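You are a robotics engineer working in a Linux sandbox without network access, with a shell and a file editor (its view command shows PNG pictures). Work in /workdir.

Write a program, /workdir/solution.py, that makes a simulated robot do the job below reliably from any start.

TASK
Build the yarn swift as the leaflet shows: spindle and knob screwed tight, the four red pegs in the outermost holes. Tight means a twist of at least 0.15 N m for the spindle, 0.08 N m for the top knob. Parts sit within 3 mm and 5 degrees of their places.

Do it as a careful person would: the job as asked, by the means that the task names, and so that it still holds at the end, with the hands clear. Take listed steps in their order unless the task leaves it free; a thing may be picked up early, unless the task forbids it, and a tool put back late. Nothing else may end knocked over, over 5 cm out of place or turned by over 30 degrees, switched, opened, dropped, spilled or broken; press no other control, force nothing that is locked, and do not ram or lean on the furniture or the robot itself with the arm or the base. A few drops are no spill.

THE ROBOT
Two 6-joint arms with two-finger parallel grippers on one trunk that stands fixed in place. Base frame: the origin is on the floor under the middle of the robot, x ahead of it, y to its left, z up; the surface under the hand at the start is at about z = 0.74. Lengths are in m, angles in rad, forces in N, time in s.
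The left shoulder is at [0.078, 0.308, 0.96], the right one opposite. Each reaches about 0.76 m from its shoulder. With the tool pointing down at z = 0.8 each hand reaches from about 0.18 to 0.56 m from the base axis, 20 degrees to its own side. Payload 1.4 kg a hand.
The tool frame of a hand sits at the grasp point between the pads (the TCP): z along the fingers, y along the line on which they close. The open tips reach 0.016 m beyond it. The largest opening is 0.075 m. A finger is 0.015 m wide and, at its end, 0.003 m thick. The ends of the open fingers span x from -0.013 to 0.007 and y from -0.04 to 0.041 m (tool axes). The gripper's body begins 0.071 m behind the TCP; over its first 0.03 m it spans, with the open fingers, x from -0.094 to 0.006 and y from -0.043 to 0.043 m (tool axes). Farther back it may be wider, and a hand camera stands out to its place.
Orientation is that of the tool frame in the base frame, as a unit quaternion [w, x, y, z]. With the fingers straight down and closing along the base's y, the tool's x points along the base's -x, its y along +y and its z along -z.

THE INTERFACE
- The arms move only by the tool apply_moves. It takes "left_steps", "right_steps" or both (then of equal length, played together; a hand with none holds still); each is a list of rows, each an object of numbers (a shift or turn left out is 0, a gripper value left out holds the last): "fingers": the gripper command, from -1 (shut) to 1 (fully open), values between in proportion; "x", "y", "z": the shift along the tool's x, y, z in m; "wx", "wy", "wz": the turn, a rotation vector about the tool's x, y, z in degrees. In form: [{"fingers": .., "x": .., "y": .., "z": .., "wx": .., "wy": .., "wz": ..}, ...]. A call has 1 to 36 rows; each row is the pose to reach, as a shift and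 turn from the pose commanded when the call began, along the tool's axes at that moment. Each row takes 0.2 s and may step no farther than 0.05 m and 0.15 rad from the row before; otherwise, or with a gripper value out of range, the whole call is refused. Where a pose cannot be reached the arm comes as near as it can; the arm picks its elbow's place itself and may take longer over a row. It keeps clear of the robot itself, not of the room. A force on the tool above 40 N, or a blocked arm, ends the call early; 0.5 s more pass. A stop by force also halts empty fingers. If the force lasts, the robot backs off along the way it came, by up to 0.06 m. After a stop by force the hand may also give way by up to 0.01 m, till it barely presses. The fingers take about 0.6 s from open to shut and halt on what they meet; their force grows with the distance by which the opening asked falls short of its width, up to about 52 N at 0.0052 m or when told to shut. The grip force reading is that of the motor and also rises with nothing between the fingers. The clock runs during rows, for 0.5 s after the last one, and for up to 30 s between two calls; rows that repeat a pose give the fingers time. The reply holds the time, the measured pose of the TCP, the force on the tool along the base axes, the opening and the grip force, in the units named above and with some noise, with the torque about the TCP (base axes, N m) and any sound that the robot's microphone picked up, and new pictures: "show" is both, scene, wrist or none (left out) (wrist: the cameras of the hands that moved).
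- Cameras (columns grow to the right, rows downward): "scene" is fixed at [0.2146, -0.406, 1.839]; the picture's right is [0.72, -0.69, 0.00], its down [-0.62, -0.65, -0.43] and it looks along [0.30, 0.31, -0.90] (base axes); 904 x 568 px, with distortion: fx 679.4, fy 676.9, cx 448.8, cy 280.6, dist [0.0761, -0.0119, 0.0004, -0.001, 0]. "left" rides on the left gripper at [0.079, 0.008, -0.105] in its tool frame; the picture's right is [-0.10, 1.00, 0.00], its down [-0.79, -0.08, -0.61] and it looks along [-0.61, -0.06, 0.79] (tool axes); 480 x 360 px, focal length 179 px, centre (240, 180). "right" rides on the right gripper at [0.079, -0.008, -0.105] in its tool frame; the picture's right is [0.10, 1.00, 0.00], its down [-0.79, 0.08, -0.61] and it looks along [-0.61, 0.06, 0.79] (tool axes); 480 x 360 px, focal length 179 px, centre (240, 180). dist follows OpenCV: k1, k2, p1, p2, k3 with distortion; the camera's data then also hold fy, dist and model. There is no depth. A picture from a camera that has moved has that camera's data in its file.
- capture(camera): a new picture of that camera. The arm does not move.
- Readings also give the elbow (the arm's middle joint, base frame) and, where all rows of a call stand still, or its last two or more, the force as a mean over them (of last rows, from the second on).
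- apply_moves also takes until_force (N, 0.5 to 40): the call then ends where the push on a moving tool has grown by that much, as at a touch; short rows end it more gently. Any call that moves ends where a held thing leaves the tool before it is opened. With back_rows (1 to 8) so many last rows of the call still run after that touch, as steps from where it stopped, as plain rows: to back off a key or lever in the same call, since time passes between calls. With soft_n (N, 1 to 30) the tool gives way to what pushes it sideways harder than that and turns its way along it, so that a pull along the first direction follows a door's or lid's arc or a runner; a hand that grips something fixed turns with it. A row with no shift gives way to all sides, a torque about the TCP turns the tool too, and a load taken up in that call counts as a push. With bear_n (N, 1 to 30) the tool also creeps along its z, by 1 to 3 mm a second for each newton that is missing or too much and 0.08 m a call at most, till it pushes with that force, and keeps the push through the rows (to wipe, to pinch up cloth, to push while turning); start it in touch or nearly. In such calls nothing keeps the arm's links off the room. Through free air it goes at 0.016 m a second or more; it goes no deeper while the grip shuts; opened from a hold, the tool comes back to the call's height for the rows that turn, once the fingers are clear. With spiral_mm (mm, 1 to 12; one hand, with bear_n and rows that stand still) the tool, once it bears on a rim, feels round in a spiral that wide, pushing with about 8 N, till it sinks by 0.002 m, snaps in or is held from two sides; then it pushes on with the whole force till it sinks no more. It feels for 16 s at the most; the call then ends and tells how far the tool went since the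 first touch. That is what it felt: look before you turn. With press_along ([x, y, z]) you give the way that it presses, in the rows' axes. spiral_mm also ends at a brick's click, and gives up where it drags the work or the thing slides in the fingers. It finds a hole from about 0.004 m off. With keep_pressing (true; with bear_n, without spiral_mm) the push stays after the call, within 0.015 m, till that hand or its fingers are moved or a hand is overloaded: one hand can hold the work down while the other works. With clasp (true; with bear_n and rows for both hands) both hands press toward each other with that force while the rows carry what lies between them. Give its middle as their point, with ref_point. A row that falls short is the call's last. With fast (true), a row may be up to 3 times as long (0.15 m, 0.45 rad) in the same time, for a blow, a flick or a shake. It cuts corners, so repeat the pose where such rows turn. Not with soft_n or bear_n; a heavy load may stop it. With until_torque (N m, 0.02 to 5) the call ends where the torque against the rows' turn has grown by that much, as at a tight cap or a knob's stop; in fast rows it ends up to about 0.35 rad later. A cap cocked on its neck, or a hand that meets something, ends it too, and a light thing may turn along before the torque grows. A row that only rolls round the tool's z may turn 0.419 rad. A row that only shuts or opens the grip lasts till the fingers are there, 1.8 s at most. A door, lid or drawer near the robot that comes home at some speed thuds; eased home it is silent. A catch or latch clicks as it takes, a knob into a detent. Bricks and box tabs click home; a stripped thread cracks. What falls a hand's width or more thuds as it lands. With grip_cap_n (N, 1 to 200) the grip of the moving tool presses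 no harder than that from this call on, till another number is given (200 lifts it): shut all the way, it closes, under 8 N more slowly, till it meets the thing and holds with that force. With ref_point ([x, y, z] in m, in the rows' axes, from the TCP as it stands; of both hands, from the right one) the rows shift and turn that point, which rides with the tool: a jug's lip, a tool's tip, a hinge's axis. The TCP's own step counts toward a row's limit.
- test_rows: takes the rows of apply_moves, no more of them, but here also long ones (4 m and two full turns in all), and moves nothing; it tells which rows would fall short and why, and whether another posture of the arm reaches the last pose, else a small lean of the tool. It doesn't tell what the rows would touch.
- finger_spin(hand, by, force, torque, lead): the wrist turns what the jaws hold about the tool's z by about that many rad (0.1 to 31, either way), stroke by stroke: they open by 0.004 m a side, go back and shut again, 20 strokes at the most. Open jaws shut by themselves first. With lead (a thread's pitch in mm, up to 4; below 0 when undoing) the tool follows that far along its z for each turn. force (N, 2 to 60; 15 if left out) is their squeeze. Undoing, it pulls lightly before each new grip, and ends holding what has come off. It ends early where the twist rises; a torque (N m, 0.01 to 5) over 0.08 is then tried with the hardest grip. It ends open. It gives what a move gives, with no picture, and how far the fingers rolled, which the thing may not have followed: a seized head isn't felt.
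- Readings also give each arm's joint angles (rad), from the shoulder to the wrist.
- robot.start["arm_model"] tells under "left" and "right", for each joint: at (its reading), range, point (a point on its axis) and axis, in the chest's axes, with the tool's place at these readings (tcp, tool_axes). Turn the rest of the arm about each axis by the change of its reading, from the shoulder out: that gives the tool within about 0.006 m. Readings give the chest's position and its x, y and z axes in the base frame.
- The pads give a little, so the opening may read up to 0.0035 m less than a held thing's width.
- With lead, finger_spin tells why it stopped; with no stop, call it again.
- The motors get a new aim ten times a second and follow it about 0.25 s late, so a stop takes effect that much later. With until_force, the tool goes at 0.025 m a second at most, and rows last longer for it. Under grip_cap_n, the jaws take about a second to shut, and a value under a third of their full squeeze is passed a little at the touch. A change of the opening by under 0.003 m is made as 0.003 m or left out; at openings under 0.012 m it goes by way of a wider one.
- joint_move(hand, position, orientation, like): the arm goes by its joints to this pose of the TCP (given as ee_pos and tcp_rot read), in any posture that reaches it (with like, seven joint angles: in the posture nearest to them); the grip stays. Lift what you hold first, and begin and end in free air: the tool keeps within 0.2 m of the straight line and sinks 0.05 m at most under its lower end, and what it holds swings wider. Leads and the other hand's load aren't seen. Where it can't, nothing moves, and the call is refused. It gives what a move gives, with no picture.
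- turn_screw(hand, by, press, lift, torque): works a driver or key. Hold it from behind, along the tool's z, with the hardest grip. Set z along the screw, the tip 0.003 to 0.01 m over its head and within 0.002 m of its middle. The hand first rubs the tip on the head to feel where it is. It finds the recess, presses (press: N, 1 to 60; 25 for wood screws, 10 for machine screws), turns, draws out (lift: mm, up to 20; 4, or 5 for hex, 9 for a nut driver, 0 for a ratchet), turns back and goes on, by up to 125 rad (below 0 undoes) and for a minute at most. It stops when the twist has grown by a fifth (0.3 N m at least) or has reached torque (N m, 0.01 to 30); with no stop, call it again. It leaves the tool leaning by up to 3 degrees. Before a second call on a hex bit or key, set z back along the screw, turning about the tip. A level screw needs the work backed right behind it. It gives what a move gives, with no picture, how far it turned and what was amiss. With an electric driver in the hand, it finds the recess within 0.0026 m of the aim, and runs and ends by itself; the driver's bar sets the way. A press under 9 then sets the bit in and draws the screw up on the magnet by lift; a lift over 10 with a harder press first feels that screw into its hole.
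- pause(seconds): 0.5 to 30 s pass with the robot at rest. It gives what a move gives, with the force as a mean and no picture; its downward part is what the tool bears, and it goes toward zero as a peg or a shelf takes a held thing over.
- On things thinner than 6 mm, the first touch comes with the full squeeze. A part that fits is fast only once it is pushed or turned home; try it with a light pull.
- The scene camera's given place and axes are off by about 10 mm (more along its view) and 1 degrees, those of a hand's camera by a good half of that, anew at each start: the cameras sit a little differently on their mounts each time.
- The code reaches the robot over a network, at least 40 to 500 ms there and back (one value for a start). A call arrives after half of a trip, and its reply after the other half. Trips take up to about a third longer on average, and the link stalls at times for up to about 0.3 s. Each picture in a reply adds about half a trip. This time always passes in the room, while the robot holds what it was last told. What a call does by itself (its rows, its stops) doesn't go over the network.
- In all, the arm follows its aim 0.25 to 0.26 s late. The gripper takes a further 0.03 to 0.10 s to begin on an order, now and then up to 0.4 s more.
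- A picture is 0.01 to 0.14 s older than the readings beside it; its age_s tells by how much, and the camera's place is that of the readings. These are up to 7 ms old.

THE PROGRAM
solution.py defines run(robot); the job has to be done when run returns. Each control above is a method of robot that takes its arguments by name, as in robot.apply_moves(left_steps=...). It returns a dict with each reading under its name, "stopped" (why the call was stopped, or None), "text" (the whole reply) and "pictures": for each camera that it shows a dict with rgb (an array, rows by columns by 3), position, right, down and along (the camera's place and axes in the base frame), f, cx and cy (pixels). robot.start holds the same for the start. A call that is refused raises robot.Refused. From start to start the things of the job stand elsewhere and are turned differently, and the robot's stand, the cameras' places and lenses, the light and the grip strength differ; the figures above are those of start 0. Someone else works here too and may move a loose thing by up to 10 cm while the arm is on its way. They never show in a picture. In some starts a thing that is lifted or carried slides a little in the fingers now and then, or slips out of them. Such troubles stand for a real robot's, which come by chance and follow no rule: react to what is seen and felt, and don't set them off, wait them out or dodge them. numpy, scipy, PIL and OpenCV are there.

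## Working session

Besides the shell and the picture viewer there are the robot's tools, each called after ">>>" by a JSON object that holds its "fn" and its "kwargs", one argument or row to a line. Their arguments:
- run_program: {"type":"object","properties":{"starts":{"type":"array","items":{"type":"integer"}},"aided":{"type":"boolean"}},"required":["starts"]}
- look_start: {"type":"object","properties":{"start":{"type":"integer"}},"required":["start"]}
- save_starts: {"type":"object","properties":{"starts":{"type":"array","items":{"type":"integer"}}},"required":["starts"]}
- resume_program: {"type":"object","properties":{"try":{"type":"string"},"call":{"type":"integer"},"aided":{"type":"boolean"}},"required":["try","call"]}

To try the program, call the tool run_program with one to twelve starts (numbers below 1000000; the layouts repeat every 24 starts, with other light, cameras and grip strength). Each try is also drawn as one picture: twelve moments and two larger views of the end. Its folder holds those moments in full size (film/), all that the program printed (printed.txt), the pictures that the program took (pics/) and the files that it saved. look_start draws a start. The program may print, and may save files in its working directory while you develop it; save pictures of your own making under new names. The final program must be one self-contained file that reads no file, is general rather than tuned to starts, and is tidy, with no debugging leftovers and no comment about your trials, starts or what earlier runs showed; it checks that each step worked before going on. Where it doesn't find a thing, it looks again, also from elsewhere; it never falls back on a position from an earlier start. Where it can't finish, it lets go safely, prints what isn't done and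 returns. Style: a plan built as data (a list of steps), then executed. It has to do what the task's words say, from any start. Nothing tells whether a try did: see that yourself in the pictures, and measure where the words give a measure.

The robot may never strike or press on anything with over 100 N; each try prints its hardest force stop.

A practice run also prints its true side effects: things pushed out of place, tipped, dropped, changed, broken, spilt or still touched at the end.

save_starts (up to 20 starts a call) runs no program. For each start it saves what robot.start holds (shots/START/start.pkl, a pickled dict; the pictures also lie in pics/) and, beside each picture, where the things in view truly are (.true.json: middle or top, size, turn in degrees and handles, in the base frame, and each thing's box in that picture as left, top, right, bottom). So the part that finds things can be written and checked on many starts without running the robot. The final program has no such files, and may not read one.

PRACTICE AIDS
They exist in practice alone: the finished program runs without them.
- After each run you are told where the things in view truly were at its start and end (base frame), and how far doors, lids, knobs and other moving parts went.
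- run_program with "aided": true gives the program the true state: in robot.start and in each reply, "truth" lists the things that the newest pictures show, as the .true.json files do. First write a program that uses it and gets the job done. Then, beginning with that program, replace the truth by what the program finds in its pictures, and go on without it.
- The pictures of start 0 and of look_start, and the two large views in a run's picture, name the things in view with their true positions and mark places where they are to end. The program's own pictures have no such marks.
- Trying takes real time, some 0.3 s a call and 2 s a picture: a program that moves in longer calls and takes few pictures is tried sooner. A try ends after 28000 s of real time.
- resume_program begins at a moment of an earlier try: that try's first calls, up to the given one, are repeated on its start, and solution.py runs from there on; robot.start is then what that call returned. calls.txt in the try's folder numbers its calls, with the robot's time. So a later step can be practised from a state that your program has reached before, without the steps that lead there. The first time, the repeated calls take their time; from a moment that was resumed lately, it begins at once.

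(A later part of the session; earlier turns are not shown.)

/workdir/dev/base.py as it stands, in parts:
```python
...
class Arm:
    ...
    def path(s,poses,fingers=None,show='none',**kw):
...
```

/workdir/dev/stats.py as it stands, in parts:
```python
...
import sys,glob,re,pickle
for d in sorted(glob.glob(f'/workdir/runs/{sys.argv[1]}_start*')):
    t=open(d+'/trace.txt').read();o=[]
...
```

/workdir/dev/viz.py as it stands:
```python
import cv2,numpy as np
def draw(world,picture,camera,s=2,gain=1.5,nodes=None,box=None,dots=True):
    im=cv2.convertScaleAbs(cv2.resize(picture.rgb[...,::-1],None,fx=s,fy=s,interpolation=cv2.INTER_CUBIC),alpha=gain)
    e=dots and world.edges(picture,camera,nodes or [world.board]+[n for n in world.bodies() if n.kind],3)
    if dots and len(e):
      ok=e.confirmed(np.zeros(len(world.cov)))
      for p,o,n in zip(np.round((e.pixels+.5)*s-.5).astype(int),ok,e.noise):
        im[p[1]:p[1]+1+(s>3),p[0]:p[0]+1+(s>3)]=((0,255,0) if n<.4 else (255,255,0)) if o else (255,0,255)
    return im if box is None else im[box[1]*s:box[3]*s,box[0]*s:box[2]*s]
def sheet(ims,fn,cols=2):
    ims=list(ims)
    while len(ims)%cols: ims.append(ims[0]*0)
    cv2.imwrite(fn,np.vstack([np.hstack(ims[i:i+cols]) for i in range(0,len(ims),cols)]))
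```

>>> {"fn": "run_program", "kwargs": {
  "starts": [126,127,128,129,130,131,132,133,134,135,136,137],
  "aided": false
}}

```text
start 126: the program ran to its end; ended at 1181 s after 443 calls; force stops 0; side effects: none; picture: runs/053_start126/film.png
truly, at the start (base frame, m): studded foot middle [0.494, 0.16, 0.763], turned -92.0 degrees; cross foot middle [0.407, -0.198, 0.758], turned -11.0 degrees; wooden collar middle [0.576, -0.023, 0.768], turned -33.0 degrees; bearing ring middle [0.549, -0.108, 0.752], turned -92.0 degrees; lower arm middle [0.287, 0.167, 0.757], turned -92.0 degrees; upper arm middle [0.347, 0.165, 0.757], turned -92.0 degrees; brass washer middle [0.304, -0.104, 0.758], turned -92.0 degrees; skein peg middle [0.58, 0.482, 0.796], turned -92.0 degrees; skein peg middle [0.51, 0.484, 0.796], turned -92.0 degrees; skein peg middle [0.578, 0.427, 0.796], turned -92.0 degrees; skein peg middle [0.508, 0.429, 0.796], turned -92.0 degrees; spindle middle [0.575, 0.347, 0.788], turned -92.0 degrees; top knob middle [0.45, -0.094, 0.757], turned -92.0 degrees; tea towel middle [0.402, 0.651, 0.76], its own corners [[0.445, 0.638, 0.741], [0.481, 0.758, 0.742], [0.404, 0.738, 0.742], [0.287, 0.594, 0.741]], 24% lying open; work board middle [0.439, 0.161, 0.752], turned -92.0 degrees
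truly, at the end (base frame, m): studded foot middle [0.399, 0.116, 0.764], turned -94.0 degrees; cross foot middle [0.399, 0.116, 0.758], turned -2.0 degrees; wooden collar middle [0.4, 0.116, 0.788], turned -24.0 degrees; lower arm middle [0.4, 0.116, 0.825], turned -93.0 degrees; upper arm middle [0.399, 0.116, 0.825], turned -2.0 degrees; brass washer middle [0.399, 0.116, 0.836], turned -73.0 degrees; skein peg middle [0.408, 0.306, 0.868], turned -111.0 degrees; skein peg middle [0.589, 0.108, 0.868], turned -131.0 degrees; skein peg middle [0.39, -0.073, 0.868], turned -161.0 degrees; top knob middle [0.399, 0.116, 0.848], turned -174.0 degrees; tea towel middle [0.402, 0.651, 0.76], its own corners [[0.445, 0.638, 0.741], [0.481, 0.758, 0.742], [0.404, 0.738, 0.742], [0.287, 0.594, 0.741]], 24% lying open; work board middle [0.439, 0.162, 0.752], turned -92.0 degrees
put the collar on: the collar is not where it was
The yarn swift is built.

start 127: the program ran to its end; ended at 1205 s after 508 calls; force stops 0; side effects: none; picture: runs/053_start127/film.png
truly, at the start (base frame, m): studded foot middle [0.483, 0.013, 0.763], turned -90.0 degrees; cross foot middle [0.357, -0.342, 0.758], turned 0.0 degrees; wooden collar middle [0.563, -0.164, 0.768], turned -68.0 degrees; bearing ring middle [0.546, -0.253, 0.752], turned -90.0 degrees; lower arm middle [0.284, 0.076, 0.757], turned -87.0 degrees; upper arm middle [0.336, 0.014, 0.757], turned -90.0 degrees; brass washer middle [0.301, -0.256, 0.758], turned -90.0 degrees; skein peg middle [0.56, 0.337, 0.796], turned -90.0 degrees; skein peg middle [0.49, 0.338, 0.796], turned -90.0 degrees; skein peg middle [0.56, 0.282, 0.796], turned -90.0 degrees; skein peg middle [0.49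, 0.283, 0.796], turned -90.0 degrees; spindle middle [0.559, 0.202, 0.788], turned -90.0 degrees; top knob middle [0.446, -0.242, 0.757], turned -90.0 degrees; tea towel middle [0.402, 0.501, 0.76], its own corners [[0.445, 0.488, 0.741], [0.481, 0.608, 0.742], [0.404, 0.588, 0.742], [0.287, 0.444, 0.741]], 24% lying open; work board middle [0.428, 0.013, 0.752], turned -90.0 degrees; swift leaflet middle [0.735, -0.313, 0.873], turned -90.0 degrees
truly, at the end (base frame, m): studded foot middle [0.408, 0.121, 0.764], turned -93.0 degrees; cross foot middle [0.408, 0.121, 0.758], turned -3.0 degrees; wooden collar middle [0.408, 0.122, 0.788], turned -50.0 degrees; lower arm middle [0.408, 0.122, 0.825], turned -92.0 degrees; upper arm middle [0.408, 0.122, 0.825], turned -4.0 degrees; skein peg middle [0.415, 0.312, 0.868], turned -93.0 degrees; skein peg middle [0.219, 0.135, 0.868], turned -143.0 degrees; skein peg middle [0.598, 0.109, 0.868], turned -135.0 degrees; skein peg middle [0.401, -0.068, 0.868], turned -142.0 degrees; top knob middle [0.408, 0.121, 0.848], turned -56.0 degrees; tea towel middle [0.402, 0.501, 0.76], its own corners [[0.445, 0.488, 0.741], [0.481, 0.608, 0.742], [0.404, 0.588, 0.742], [0.287, 0.444, 0.741]], 24% lying open
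The yarn swift is built.

start 128: the program ran to its end; ended at 1140 s after 488 calls; force stops 0; side effects: none; picture: runs/053_start128/film.png
truly, at the start (base frame, m): studded foot middle [0.485, 0.0, 0.763], turned -90.0 degrees; cross foot middle [0.475, -0.335, 0.758], turned 0.0 degrees; wooden collar middle [0.555, -0.152, 0.768], turned -46.0 degrees; bearing ring middle [0.55, -0.265, 0.752], turned -90.0 degrees; lower arm middle [0.278, 0.0, 0.757], turned -90.0 degrees; upper arm middle [0.338, 0.0, 0.757], turned -90.0 degrees; brass washer middle [0.305, -0.27, 0.758], turned -90.0 degrees; skein peg middle [0.56, 0.325, 0.796], turned -90.0 degrees; skein peg middle [0.49, 0.325, 0.796], turned -90.0 degrees; skein peg middle [0.56, 0.27, 0.796], turned -90.0 degrees; skein peg middle [0.49, 0.27, 0.796], turned -90.0 degrees; spindle middle [0.56, 0.19, 0.788], turned -90.0 degrees; top knob middle [0.45, -0.255, 0.757], turned -90.0 degrees; tea towel middle [0.402, 0.501, 0.76], its own corners [[0.445, 0.488, 0.741], [0.481, 0.608, 0.742], [0.404, 0.588, 0.742], [0.287, 0.444, 0.741]], 24% lying open; work board middle [0.43, 0.0, 0.752], turned -90.0 degrees
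truly, at the end (base frame, m): studded foot middle [0.423, 0.117, 0.764], turned -91.0 degrees; cross foot middle [0.423, 0.117, 0.758], turned 0.0 degrees; wooden collar middle [0.423, 0.118, 0.788], turned -27.0 degrees; lower arm middle [0.423, 0.117, 0.825], turned -90.0 degrees; upper arm middle [0.423, 0.117, 0.825], turned 180.0 degrees; brass washer middle [0.423, 0.117, 0.836], turned -88.0 degrees; skein peg middle [0.425, 0.308, 0.868], turned -91.0 degrees; skein peg middle [0.233, 0.118, 0.868], turned -139.0 degrees; skein peg middle [0.613, 0.116, 0.868], turned -99.0 degrees; skein peg middle [0.422, -0.073, 0.868], turned -130.0 degrees; top knob middle [0.423, 0.117, 0.848], turned -54.0 degrees; tea towel middle [0.402, 0.501, 0.76], its own corners [[0.445, 0.488, 0.741], [0.481, 0.608, 0.742], [0.404, 0.588, 0.742], [0.287, 0.444, 0.741]], 24% lying open
The yarn swift is built.

start 129: the program ran to its end; ended at 1230 s after 483 calls; force stops 0; side effects: none; picture: runs/053_start129/film.png
truly, at the start (base frame, m): studded foot middle [0.485, 0.0, 0.763], turned -90.0 degrees; cross foot middle [0.475, -0.335, 0.758], turned 0.0 degrees; wooden collar middle [0.576, -0.112, 0.768], turned 89.0 degrees; bearing ring middle [0.472, -0.403, 0.744], turned 140.0 degrees; lower arm middle [0.278, 0.0, 0.757], turned -90.0 degrees; upper arm middle [0.338, 0.0, 0.757], turned -90.0 degrees; brass washer middle [0.305, -0.27, 0.758], turned -90.0 degrees; skein peg middle [0.56, 0.325, 0.796], turned -90.0 degrees; skein peg middle [0.49, 0.325, 0.796], turned -90.0 degrees; skein peg middle [0.56, 0.27, 0.796], turned -90.0 degrees; skein peg middle [0.49, 0.27, 0.796], turned -90.0 degrees; spindle middle [0.56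, 0.19, 0.788], turned -90.0 degrees; top knob middle [0.45, -0.255, 0.757], turned -90.0 degrees; tea towel middle [0.402, 0.501, 0.76], its own corners [[0.445, 0.488, 0.741], [0.481, 0.608, 0.742], [0.404, 0.588, 0.742], [0.287, 0.444, 0.741]], 24% lying open; work board middle [0.43, 0.0, 0.752], turned -90.0 degrees
truly, at the end (base frame, m): studded foot middle [0.422, 0.122, 0.764], turned -91.0 degrees; cross foot middle [0.422, 0.122, 0.758], turned 0.0 degrees; wooden collar middle [0.422, 0.123, 0.788], turned 109.0 degrees; lower arm middle [0.422, 0.122, 0.825], turned -90.0 degrees; upper arm middle [0.422, 0.122, 0.825], turned 180.0 degrees; skein peg middle [0.422, 0.312, 0.868], turned -90.0 degrees; skein peg middle [0.231, 0.122, 0.868], turned -151.0 degrees; skein peg middle [0.612, 0.121, 0.868], turned -111.0 degrees; skein peg middle [0.421, -0.068, 0.868], turned -140.0 degrees; top knob middle [0.422, 0.122, 0.848], turned -53.0 degrees; tea towel middle [0.402, 0.501, 0.76], its own corners [[0.445, 0.488, 0.741], [0.481, 0.608, 0.742], [0.404, 0.588, 0.742], [0.287, 0.444, 0.741]], 24% lying open
The yarn swift is built.

start 130: the program ran to its end; ended at 1255 s after 555 calls; force stops 0; side effects: none; picture: runs/053_start130/film.png
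truly, at the start (base frame, m): studded foot middle [0.491, 0.0, 0.763], turned -90.0 degrees; cross foot middle [0.481, -0.335, 0.758], turned 0.0 degrees; wooden collar middle [0.577, -0.099, 0.768], turned -174.0 degrees; bearing ring middle [0.44, -0.422, 0.744], turned -174.0 degrees; lower arm middle [0.284, 0.001, 0.757], turned -90.0 degrees; upper arm middle [0.344, 0.001, 0.757], turned -90.0 degrees; brass washer middle [0.311, -0.269, 0.758], turned -90.0 degrees; skein peg middle [0.567, 0.325, 0.796], turned -90.0 degrees; skein peg middle [0.497, 0.325, 0.796], turned -90.0 degrees; skein peg middle [0.567, 0.27, 0.796], turned -90.0 degrees; skein peg middle [0.497, 0.27, 0.796], turned -90.0 degrees; spindle middle [0.567, 0.19, 0.788], turned -90.0 degrees; top knob middle [0.456, -0.255, 0.757], turned -90.0 degrees; tea towel middle [0.402, 0.501, 0.76], its own corners [[0.445, 0.488, 0.741], [0.481, 0.608, 0.742], [0.404, 0.588, 0.742], [0.287, 0.444, 0.741]], 24% lying open; work board middle [0.436, 0.0, 0.752], turned -90.0 degrees
truly, at the end (base frame, m): studded foot middle [0.418, 0.121, 0.764], turned -128.0 degrees; cross foot middle [0.418, 0.121, 0.758], turned -38.0 degrees; wooden collar middle [0.418, 0.121, 0.788], turned 158.0 degrees; lower arm middle [0.418, 0.122, 0.825], turned -128.0 degrees; upper arm middle [0.418, 0.122, 0.825], turned -40.0 degrees; brass washer middle [0.417, 0.122, 0.836], turned -117.0 degrees; skein peg middle [0.534, 0.272, 0.868], turned -128.0 degrees; skein peg middle [0.564, 0.001, 0.868], turned -149.0 degrees; skein peg middle [0.301, -0.028, 0.868], turned -168.0 degrees; top knob middle [0.418, 0.121, 0.848], turned -57.0 degrees; tea towel middle [0.402, 0.501, 0.76], its own corners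 [[0.445, 0.488, 0.741], [0.481, 0.608, 0.742], [0.404, 0.588, 0.742], [0.287, 0.444, 0.741]], 24% lying open
screw the spindle tight: the right arm does not reach far enough
The yarn swift is built.

start 131: the program ran to its end; ended at 1365 s after 514 calls; force stops 0; side effects: none; picture: runs/053_start131/film.png
truly, at the start (base frame, m): studded foot middle [0.485, 0.05, 0.763], turned -90.0 degrees; cross foot middle [0.475, -0.285, 0.758], turned 0.0 degrees; wooden collar middle [0.567, -0.126, 0.768], turned 117.0 degrees; bearing ring middle [0.541, -0.212, 0.752], turned -2.0 degrees; lower arm middle [0.289, 0.175, 0.757], turned -88.0 degrees; upper arm middle [0.338, 0.05, 0.757], turned -90.0 degrees; brass washer middle [0.305, -0.22, 0.758], turned -90.0 degrees; skein peg middle [0.56, 0.375, 0.796], turned -90.0 degrees; skein peg middle [0.49, 0.375, 0.796], turned -90.0 degrees; skein peg middle [0.56, 0.32, 0.796], turned -90.0 degrees; skein peg middle [0.49, 0.32, 0.796], turned -90.0 degrees; spindle middle [0.56, 0.24, 0.788], turned -90.0 degrees; top knob middle [0.45, -0.205, 0.757], turned -90.0 degrees; tea towel middle [0.402, 0.551, 0.76], its own corners [[0.445, 0.538, 0.741], [0.481, 0.658, 0.742], [0.404, 0.638, 0.742], [0.287, 0.494, 0.741]], 24% lying open; work board middle [0.43, 0.05, 0.752], turned -90.0 degrees
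truly, at the end (base frame, m): studded foot middle [0.428, 0.115, 0.764], turned -101.0 degrees; cross foot middle [0.428, 0.115, 0.758], turned -10.0 degrees; wooden collar middle [0.428, 0.115, 0.788], turned 137.0 degrees; lower arm middle [0.428, 0.115, 0.825], turned -101.0 degrees; upper arm middle [0.428, 0.115, 0.825], turned -12.0 degrees; skein peg middle [0.463, 0.302, 0.868], turned -111.0 degrees; skein peg middle [0.243, 0.156, 0.868], turned -166.0 degrees; skein peg middle [0.614, 0.074, 0.868], turned -122.0 degrees; skein peg middle [0.393, -0.071, 0.868], turned -150.0 degrees; top knob middle [0.428, 0.115, 0.848], turned -62.0 degrees; tea towel middle [0.402, 0.551, 0.76], its own corners [[0.445, 0.538, 0.741], [0.481, 0.658, 0.742], [0.404, 0.638, 0.742], [0.287, 0.494, 0.741]], 24% lying open
lay the upper arm into the lower one: the lower arm is not where it was
The yarn swift is built.

start 132: the program ran to its end; ended at 1068 s after 452 calls; force stops 0; side effects: none; picture: runs/053_start132/film.png
truly, at the start (base frame, m): studded foot middle [0.435, 0.05, 0.763], turned -90.0 degrees; cross foot middle [0.36, -0.28, 0.758], turned -3.0 degrees; wooden collar middle [0.539, -0.093, 0.768], turned -89.0 degrees; bearing ring middle [0.38, -0.388, 0.744], turned -175.0 degrees; lower arm middle [0.228, 0.05, 0.757], turned -90.0 degrees; upper arm middle [0.288, 0.05, 0.757], turned -90.0 degrees; brass washer middle [0.255, -0.22, 0.758], turned -90.0 degrees; skein peg middle [0.51, 0.375, 0.796], turned -90.0 degrees; skein peg middle [0.44, 0.375, 0.796], turned -90.0 degrees; skein peg middle [0.51, 0.32, 0.796], turned -90.0 degrees; skein peg middle [0.44, 0.32, 0.796], turned -90.0 degrees; spindle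 middle [0.51, 0.24, 0.788], turned -90.0 degrees; top knob middle [0.4, -0.205, 0.757], turned -90.0 degrees; tea towel middle [0.352, 0.551, 0.76], its own corners [[0.395, 0.538, 0.741], [0.431, 0.658, 0.742], [0.354, 0.638, 0.742], [0.237, 0.494, 0.741]], 24% lying open; work board middle [0.38, 0.05, 0.752], turned -90.0 degrees; swift leaflet middle [0.69, -0.283, 0.873], turned -92.0 degrees
truly, at the end (base frame, m): studded foot middle [0.394, 0.12, 0.764], turned -94.0 degrees; cross foot middle [0.395, 0.119, 0.758], turned -4.0 degrees; wooden collar middle [0.394, 0.12, 0.788], turned -73.0 degrees; lower arm middle [0.395, 0.12, 0.825], turned -92.0 degrees; upper arm middle [0.395, 0.12, 0.825], turned -4.0 degrees; skein peg middle [0.402, 0.31, 0.868], turned -103.0 degrees; skein peg middle [0.205, 0.132, 0.868], turned -154.0 degrees; skein peg middle [0.585, 0.107, 0.868], turned -114.0 degrees; skein peg middle [0.388, -0.07, 0.868], turned -142.0 degrees; top knob middle [0.394, 0.12, 0.848], turned -64.0 degrees; tea towel middle [0.352, 0.551, 0.76], its own corners [[0.395, 0.538, 0.741], [0.431, 0.658, 0.742], [0.354, 0.638, 0.742], [0.237, 0.494, 0.741]], 24% lying open; orange t-shirt middle [0.646, 0.558, 0.773], its own corners (two of the hem, then the upper outer ends) [[0.689, 0.543, 0.741], [0.635, 0.538, 0.741], [0.547, 0.539, 0.741], [0.691, 0.61, 0.741]], the middle of its top edge [0.616, 0.56, 0.797], 19% lying open
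put the washer on: the washer does not sit right
The yarn swift is built.

start 133: the program ran to its end; ended at 1098 s after 487 calls; force stops 0; side effects: none; picture: runs/053_start133/film.png
truly, at the start (base frame, m): studded foot middle [0.489, 0.056, 0.763], turned -90.0 degrees; cross foot middle [0.427, -0.303, 0.758], turned 17.0 degrees; wooden collar middle [0.563, -0.145, 0.768], turned -90.0 degrees; bearing ring middle [0.553, -0.21, 0.752], turned -90.0 degrees; lower arm middle [0.282, 0.057, 0.757], turned -90.0 degrees; upper arm middle [0.342, 0.057, 0.757], turned -90.0 degrees; brass washer middle [0.308, -0.213, 0.758], turned -90.0 degrees; skein peg middle [0.566, 0.38, 0.796], turned -90.0 degrees; skein peg middle [0.496, 0.381, 0.796], turned -90.0 degrees; skein peg middle [0.566, 0.325, 0.796], turned -90.0 degrees; skein peg middle [0.496, 0.326, 0.796], turned -90.0 degrees; spindle middle [0.565, 0.245, 0.788], turned -90.0 degrees; top knob middle [0.453, -0.199, 0.757], turned -90.0 degrees; tea towel middle [0.402, 0.551, 0.76], its own corners [[0.445, 0.538, 0.741], [0.481, 0.658, 0.742], [0.404, 0.638, 0.742], [0.287, 0.494, 0.741]], 24% lying open; work board middle [0.434, 0.056, 0.752], turned -90.0 degrees
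truly, at the end (base frame, m): studded foot middle [0.417, 0.116, 0.764], turned -92.0 degrees; cross foot middle [0.416, 0.116, 0.758], turned -2.0 degrees; wooden collar middle [0.417, 0.116, 0.788], turned -73.0 degrees; lower arm middle [0.416, 0.116, 0.825], turned -91.0 degrees; upper arm middle [0.416, 0.116, 0.825], turned -2.0 degrees; brass washer middle [0.416, 0.116, 0.836], turned -76.0 degrees; skein peg middle [0.419, 0.306, 0.868], turned -101.0 degrees; skein peg middle [0.606, 0.107, 0.868], turned -102.0 degrees; skein peg middle [0.413, -0.075, 0.868], turned -141.0 degrees; top knob middle [0.417, 0.116, 0.848], turned -55.0 degrees; tea towel middle [0.402, 0.551, 0.76], its own corners [[0.445, 0.538, 0.741], [0.481, 0.658, 0.742], [0.404, 0.638, 0.742], [0.287, 0.494, 0.741]], 24% lying open
The yarn swift is built.

start 134: the program ran to its end; ended at 1122 s after 482 calls; force stops 0; side effects: none; picture: runs/053_start134/film.png
truly, at the start (base frame, m): studded foot middle [0.435, 0.16, 0.763], turned -90.0 degrees; cross foot middle [0.424, -0.175, 0.758], turned 0.0 degrees; wooden collar middle [0.501, -0.017, 0.768], turned 33.0 degrees; bearing ring middle [0.347, -0.257, 0.744], turned 179.0 degrees; lower arm middle [0.228, 0.161, 0.757], turned -90.0 degrees; upper arm middle [0.288, 0.161, 0.757], turned -90.0 degrees; brass washer middle [0.254, -0.109, 0.758], turned -90.0 degrees; skein peg middle [0.512, 0.485, 0.796], turned -90.0 degrees; skein peg middle [0.442, 0.485, 0.796], turned -90.0 degrees; skein peg middle [0.511, 0.43, 0.796], turned -90.0 degrees; skein peg middle [0.441, 0.43, 0.796], turned -90.0 degrees; spindle middle [0.511, 0.35, 0.788], turned -90.0 degrees; top knob middle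 [0.399, -0.095, 0.757], turned -90.0 degrees; tea towel middle [0.352, 0.651, 0.76], its own corners [[0.395, 0.638, 0.741], [0.431, 0.758, 0.742], [0.354, 0.738, 0.742], [0.237, 0.594, 0.741]], 24% lying open; work board middle [0.38, 0.16, 0.752], turned -90.0 degrees; swift leaflet middle [0.688, -0.136, 0.873], turned -88.0 degrees
truly, at the end (base frame, m): studded foot middle [0.397, 0.117, 0.764], turned -92.0 degrees; cross foot middle [0.397, 0.117, 0.758], turned -1.0 degrees; wooden collar middle [0.397, 0.118, 0.788], turned 52.0 degrees; lower arm middle [0.398, 0.117, 0.825], turned -90.0 degrees; upper arm middle [0.398, 0.117, 0.825], turned -1.0 degrees; skein peg middle [0.398, 0.308, 0.868], turned -110.0 degrees; skein peg middle [0.208, 0.12, 0.868], turned -170.0 degrees; skein peg middle [0.588, 0.115, 0.868], turned -129.0 degrees; skein peg middle [0.397, -0.073, 0.868], turned -156.0 degrees; top knob middle [0.397, 0.117, 0.848], turned -58.0 degrees; tea towel middle [0.352, 0.651, 0.76], its own corners [[0.395, 0.638, 0.741], [0.431, 0.758, 0.742], [0.354, 0.738, 0.742], [0.237, 0.594, 0.741]], 24% lying open; work board middle [0.38, 0.161, 0.752], turned -90.0 degrees
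The yarn swift is built.

start 135: the program ran to its end; ended at 1296 s after 527 calls; force stops 0; side effects: none; picture: runs/053_start135/film.png
truly, at the start (base frame, m): studded foot middle [0.435, 0.05, 0.763], turned -90.0 degrees; cross foot middle [0.425, -0.285, 0.758], turned 0.0 degrees; wooden collar middle [0.49, -0.116, 0.768], turned -111.0 degrees; bearing ring middle [0.34, -0.365, 0.744], turned -38.0 degrees; lower arm middle [0.225, 0.105, 0.757], turned -87.0 degrees; upper arm middle [0.288, 0.05, 0.757], turned -90.0 degrees; brass washer middle [0.255, -0.22, 0.758], turned -90.0 degrees; skein peg middle [0.51, 0.375, 0.796], turned -90.0 degrees; skein peg middle [0.44, 0.375, 0.796], turned -90.0 degrees; skein peg middle [0.51, 0.32, 0.796], turned -90.0 degrees; skein peg middle [0.44, 0.32, 0.796], turned -90.0 degrees; spindle middle [0.51, 0.24, 0.788], turned -90.0 degrees; top knob middle [0.4, -0.205, 0.757], turned -90.0 degrees; tea towel middle [0.352, 0.551, 0.76], its own corners [[0.395, 0.538, 0.741], [0.431, 0.658, 0.742], [0.354, 0.638, 0.742], [0.237, 0.494, 0.741]], 24% lying open; work board middle [0.38, 0.05, 0.752], turned -90.0 degrees; orange t-shirt middle [0.646, 0.558, 0.773], its own corners (two of the hem, then the upper outer ends) [[0.689, 0.543, 0.741], [0.635, 0.538, 0.741], [0.547, 0.539, 0.741], [0.691, 0.61, 0.741]], the middle of its top edge [0.616, 0.56, 0.797], 19% lying open
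truly, at the end (base frame, m): studded foot middle [0.395, 0.112, 0.764], turned -95.0 degrees; cross foot middle [0.395, 0.112, 0.758], turned -5.0 degrees; wooden collar middle [0.395, 0.112, 0.788], turned -101.0 degrees; lower arm middle [0.396, 0.113, 0.825], turned -95.0 degrees; upper arm middle [0.396, 0.113, 0.825], turned -7.0 degrees; skein peg middle [0.411, 0.303, 0.868], turned -106.0 degrees; skein peg middle [0.207, 0.135, 0.868], turned -157.0 degrees; skein peg middle [0.584, 0.091, 0.868], turned -116.0 degrees; skein peg middle [0.38, -0.076, 0.868], turned -154.0 degrees; top knob middle [0.395, 0.112, 0.848], turned -56.0 degrees; tea towel middle [0.352, 0.551, 0.76], its own corners [[0.395, 0.538, 0.741], [0.431, 0.658, 0.742], [0.354, 0.638, 0.742], [0.237, 0.494, 0.741]], 24% lying open; orange t-shirt middle [0.646, 0.558, 0.773], its own corners (two of the hem, then the upper outer ends) [[0.689, 0.543, 0.741], [0.635, 0.538, 0.741], [0.547, 0.539, 0.741], [0.691, 0.61, 0.741]], the middle of its top edge [0.616, 0.56, 0.797], 19% lying open
The yarn swift is built.

start 136: the program ran to its end; ended at 1163 s after 475 calls; force stops 0; side effects: none; picture: runs/053_start136/film.png
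truly, at the start (base frame, m): studded foot middle [0.485, 0.1, 0.763], turned -90.0 degrees; cross foot middle [0.475, -0.235, 0.758], turned 0.0 degrees; wooden collar middle [0.58, -0.085, 0.768], turned 26.0 degrees; bearing ring middle [0.559, -0.149, 0.752], turned -157.0 degrees; lower arm middle [0.278, 0.1, 0.757], turned -90.0 degrees; upper arm middle [0.338, 0.1, 0.757], turned -90.0 degrees; brass washer middle [0.305, -0.17, 0.758], turned -90.0 degrees; skein peg middle [0.56, 0.425, 0.796], turned -90.0 degrees; skein peg middle [0.49, 0.425, 0.796], turned -90.0 degrees; skein peg middle [0.56, 0.37, 0.796], turned -90.0 degrees; skein peg middle [0.49, 0.37, 0.796], turned -90.0 degrees; spindle middle [0.56, 0.29, 0.788], turned -90.0 degrees; top knob middle [0.45, -0.155, 0.757], turned -90.0 degrees; tea towel middle [0.402, 0.601, 0.76], its own corners [[0.445, 0.588, 0.741], [0.481, 0.708, 0.742], [0.404, 0.688, 0.742], [0.287, 0.544, 0.741]], 24% lying open; work board middle [0.43, 0.1, 0.752], turned -90.0 degrees
truly, at the end (base frame, m): studded foot middle [0.411, 0.128, 0.764], turned -92.0 degrees; cross foot middle [0.411, 0.128, 0.758], turned -1.0 degrees; wooden collar middle [0.411, 0.129, 0.788], turned 45.0 degrees; lower arm middle [0.411, 0.128, 0.825], turned 89.0 degrees; upper arm middle [0.411, 0.128, 0.825], turned 0.0 degrees; skein peg middle [0.413, 0.318, 0.868], turned -100.0 degrees; skein peg middle [0.222, 0.129, 0.868], turned -148.0 degrees; skein peg middle [0.601, 0.127, 0.868], turned -110.0 degrees; skein peg middle [0.408, -0.062, 0.868], turned -142.0 degrees; top knob middle [0.411, 0.128, 0.848], turned -57.0 degrees; tea towel middle [0.402, 0.601, 0.76], its own corners [[0.445, 0.588, 0.741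], [0.481, 0.708, 0.742], [0.404, 0.688, 0.742], [0.287, 0.544, 0.741]], 24% lying open; work board middle [0.43, 0.1, 0.752], turned -90.0 degrees
The yarn swift is built.

start 137: the program ran to its end; ended at 1159 s after 470 calls; force stops 0; side effects: none; picture: runs/053_start137/film.png
truly, at the start (base frame, m): studded foot middle [0.502, 0.059, 0.763], turned -90.0 degrees; cross foot middle [0.493, -0.276, 0.758], turned 0.0 degrees; wooden collar middle [0.566, -0.058, 0.768], turned 75.0 degrees; bearing ring middle [0.362, -0.378, 0.744], turned -81.0 degrees; lower arm middle [0.295, 0.059, 0.757], turned -90.0 degrees; upper arm middle [0.355, 0.059, 0.757], turned -90.0 degrees; brass washer middle [0.323, -0.211, 0.758], turned -90.0 degrees; skein peg middle [0.576, 0.384, 0.796], turned -90.0 degrees; skein peg middle [0.506, 0.384, 0.796], turned -90.0 degrees; skein peg middle [0.576, 0.329, 0.796], turned -90.0 degrees; skein peg middle [0.506, 0.329, 0.796], turned -90.0 degrees; spindle middle [0.576, 0.249, 0.788], turned -90.0 degrees; top knob middle [0.467, -0.196, 0.757], turned -90.0 degrees; tea towel middle [0.402, 0.551, 0.76], its own corners [[0.445, 0.538, 0.741], [0.481, 0.658, 0.742], [0.404, 0.638, 0.742], [0.287, 0.494, 0.741]], 24% lying open; work board middle [0.447, 0.059, 0.752], turned -90.0 degrees
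truly, at the end (base frame, m): studded foot middle [0.413, 0.118, 0.764], turned -97.0 degrees; cross foot middle [0.414, 0.118, 0.758], turned -6.0 degrees; wooden collar middle [0.413, 0.117, 0.788], turned 88.0 degrees; lower arm middle [0.413, 0.118, 0.825], turned 84.0 degrees; upper arm middle [0.413, 0.118, 0.825], turned -8.0 degrees; brass washer middle [0.413, 0.117, 0.836], turned -63.0 degrees; skein peg middle [0.433, 0.307, 0.868], turned -106.0 degrees; skein peg middle [0.601, 0.091, 0.868], turned -118.0 degrees; skein peg middle [0.393, -0.071, 0.868], turned -158.0 degrees; top knob middle [0.413, 0.118, 0.848], turned -57.0 degrees; tea towel middle [0.402, 0.551, 0.76], its own corners [[0.445, 0.538, 0.741], [0.481, 0.658, 0.742], [0.404, 0.638, 0.742], [0.287, 0.494, 0.741]], 24% lying open
The yarn swift is built.
```

View /workdir/runs/053_start130/film.png

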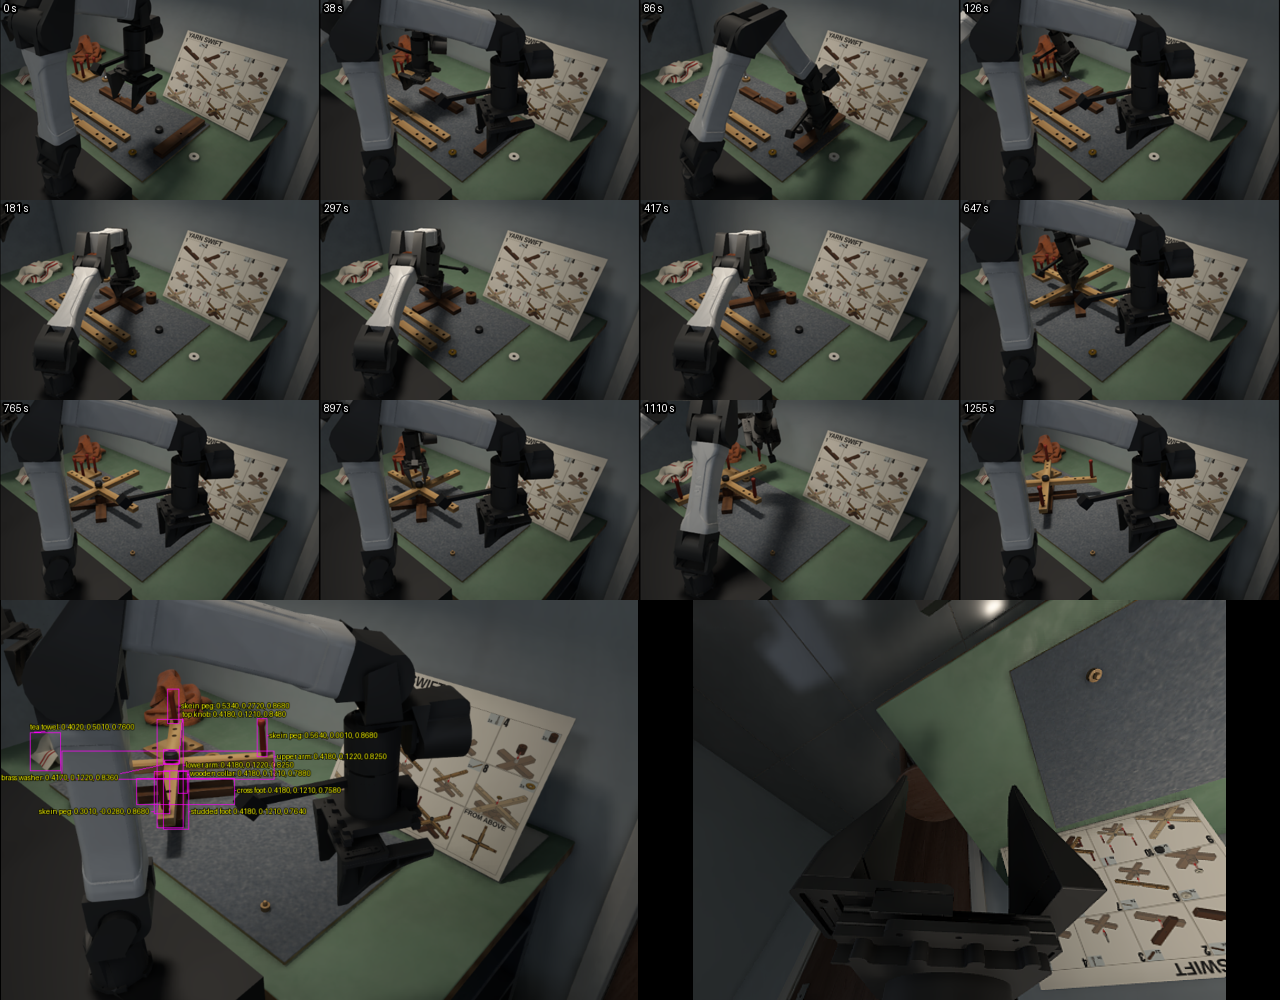

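```bash
cd /workdir && ls runs/053_start130 runs/053_start130/film; ls runs/053_start130/pics | tail -8; cat dev/pics.py; tail -5 runs/053_start130/calls.txt
```

```text
runs/053_start130:
calls.txt
film
film.png
pics
printed.txt
solution.py

runs/053_start130/film:
00_0s.png
01_38s.png
02_86s.png
03_126s.png
04_181s.png
05_297s.png
06_417s.png
07_647s.png
08_765s.png
09_897s.png
10_1110s.png
11_1255s.png
609_left.json
609_left.png
610_left.json
610_left.png
611_left.json
611_left.png
612_left.json
612_left.png
"""pics.py run box scale cols n...: crops of a try's own pictures"""
import sys,glob,cv2,numpy as np;sys.path.insert(0,'/workdir/dev')
from viz import sheet
d=glob.glob(f'/workdir/runs/{sys.argv[1]}*')[0];x0,y0,x1,y1=map(int,sys.argv[2].split(','));s=float(sys.argv[3]);ims=[]
for n in sys.argv[5:]:
    f=glob.glob(f'{d}/pics/{int(n):03d}_[lr]*.png')[0];im=cv2.convertScaleAbs(cv2.resize(cv2.imread(f)[y0:y1,x0:x1],None,fx=s,fy=s,interpolation=cv2.INTER_CUBIC),alpha=1.6)
    cv2.putText(im,n,(4,16),0,.55,(0,255,255),1);ims.append(im)
sheet(ims,'/workdir/tmp/w.png',int(sys.argv[4]))
551 1247.9 s capture
552 1248.2 s capture
553 1249.5 s apply_moves
554 1250.5 s apply_moves
555 1254.9 s apply_moves
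```

```bash
cd /workdir && cat > dev/ends.py <<'E'
"""ends.py batch: the last wrist picture of each try"""
import sys,glob,cv2,numpy as np;sys.path.insert(0,'/workdir/dev')
from viz import sheet
ims=[]
for d in sorted(glob.glob(f'/workdir/runs/{sys.argv[1]}_start*')):
    f=sorted(glob.glob(f'{d}/pics/*_[lr]*.png'),key=lambda f:int(f.split('/')[-1].split('_')[0]))[-1]
    im=cv2.convertScaleAbs(cv2.imread(f)[0:300,40:440],alpha=1.5)
    cv2.putText(im,d.split('start')[-1],(4,16),0,.55,(0,255,255),1);ims.append(im)
sheet(ims,'/workdir/tmp/w.png',4)
E
python3 dev/ends.py 053
```

```text
(no output)
```

View /workdir/tmp/w.png

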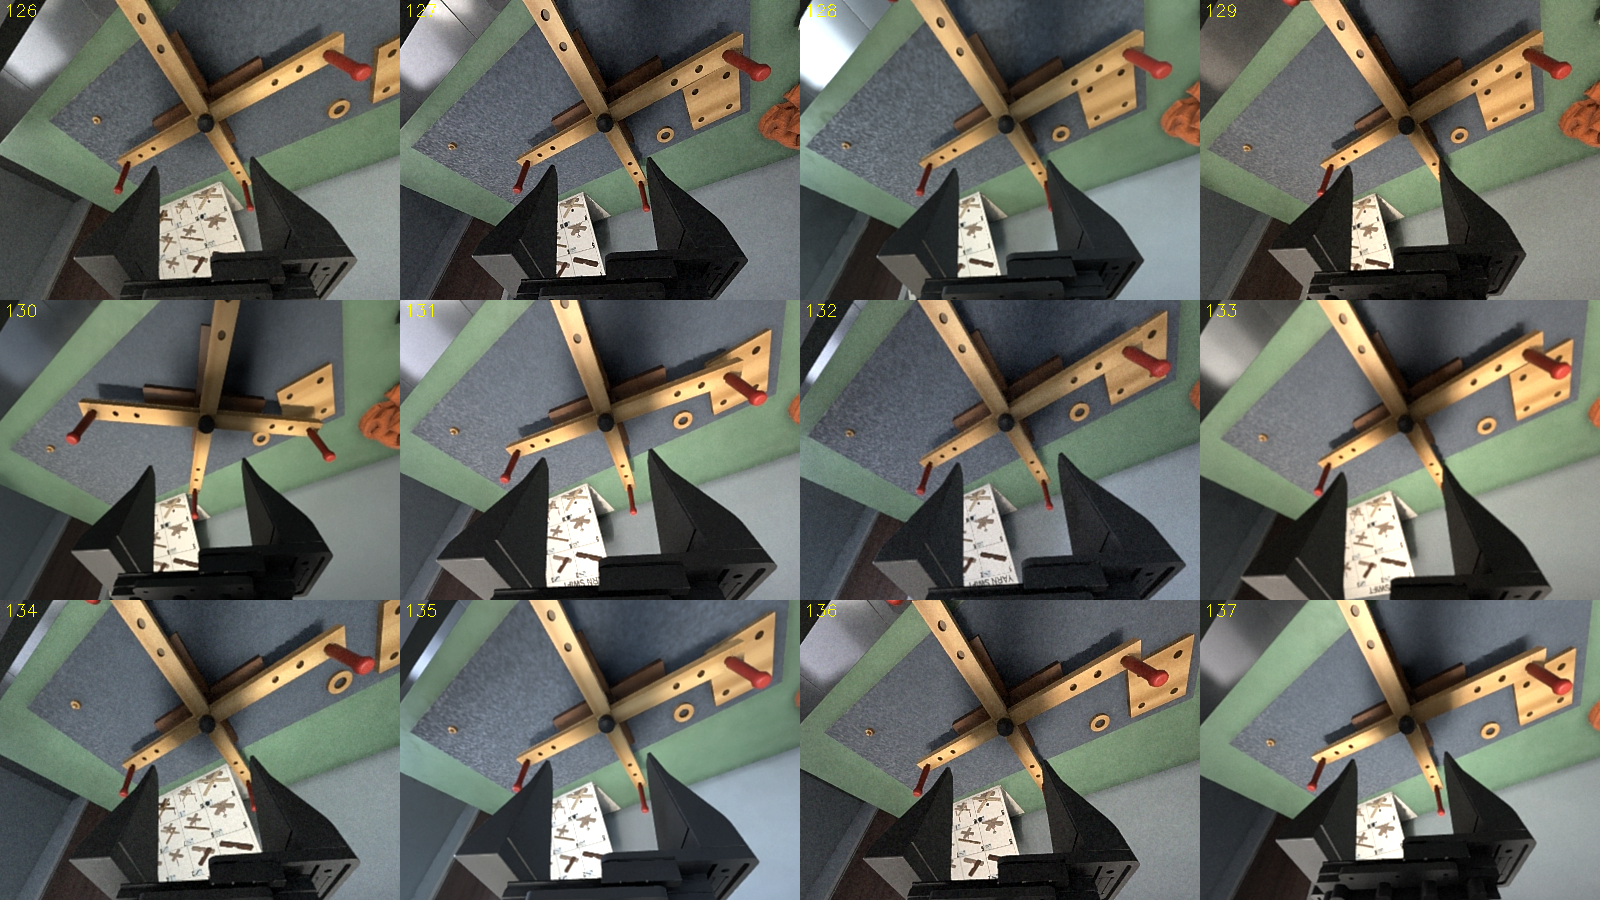

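```bash
cd /workdir && cat > dev/ends.py <<'E'
"""ends.py batch side [starts]: the last wrist picture of each try"""
import sys,glob,cv2,numpy as np;sys.path.insert(0,'/workdir/dev')
from viz import sheet
ims=[]
for d in sorted(glob.glob(f'/workdir/runs/{sys.argv[1]}_start*')):
    if sys.argv[3:] and d.split('start')[-1] not in sys.argv[3:]: continue
    f=sorted(glob.glob(f'{d}/pics/*_{sys.argv[2]}*.png'),key=lambda f:int(f.split('/')[-1].split('_')[0]))[-1]
    im=cv2.convertScaleAbs(cv2.imread(f)[0:300],alpha=1.5)
    cv2.putText(im,d.split('start')[-1],(4,16),0,.55,(0,255,255),1);ims.append(im)
sheet(ims,'/workdir/tmp/w.png',2 if len(ims)<5 else 3)
E
python3 dev/ends.py 053 r 126 130 133 137
```

```text
(no output)
```

View /workdir/tmp/w.png

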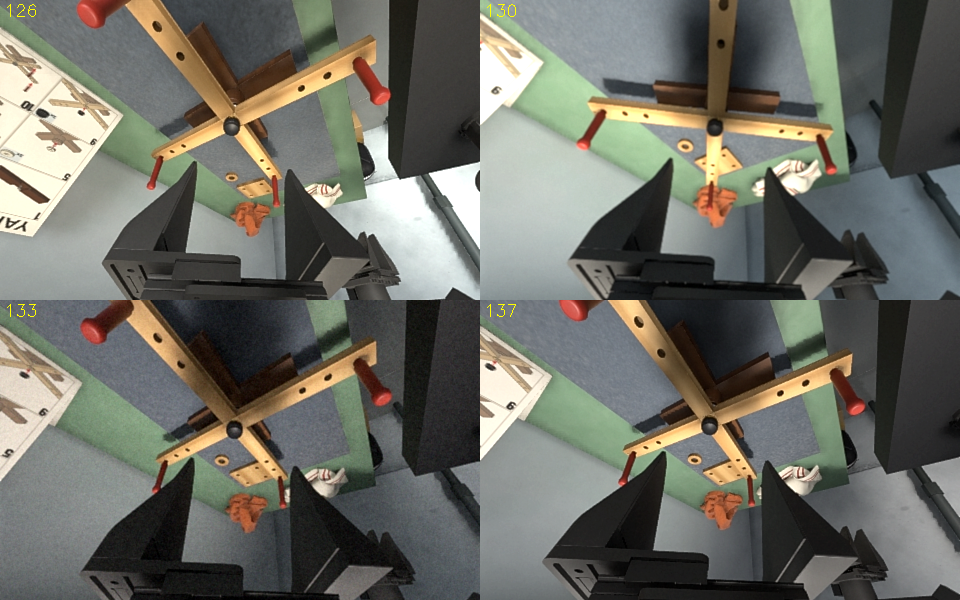

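```bash
cd /workdir && cat dev/wrapper.py && cp dev/wrapper.py solution.py
```

```text
import sys; sys.path.insert(0,'/workdir/dev')
from harness import *
def run(robot): drive(robot,verbose=True,attempts=4)
```

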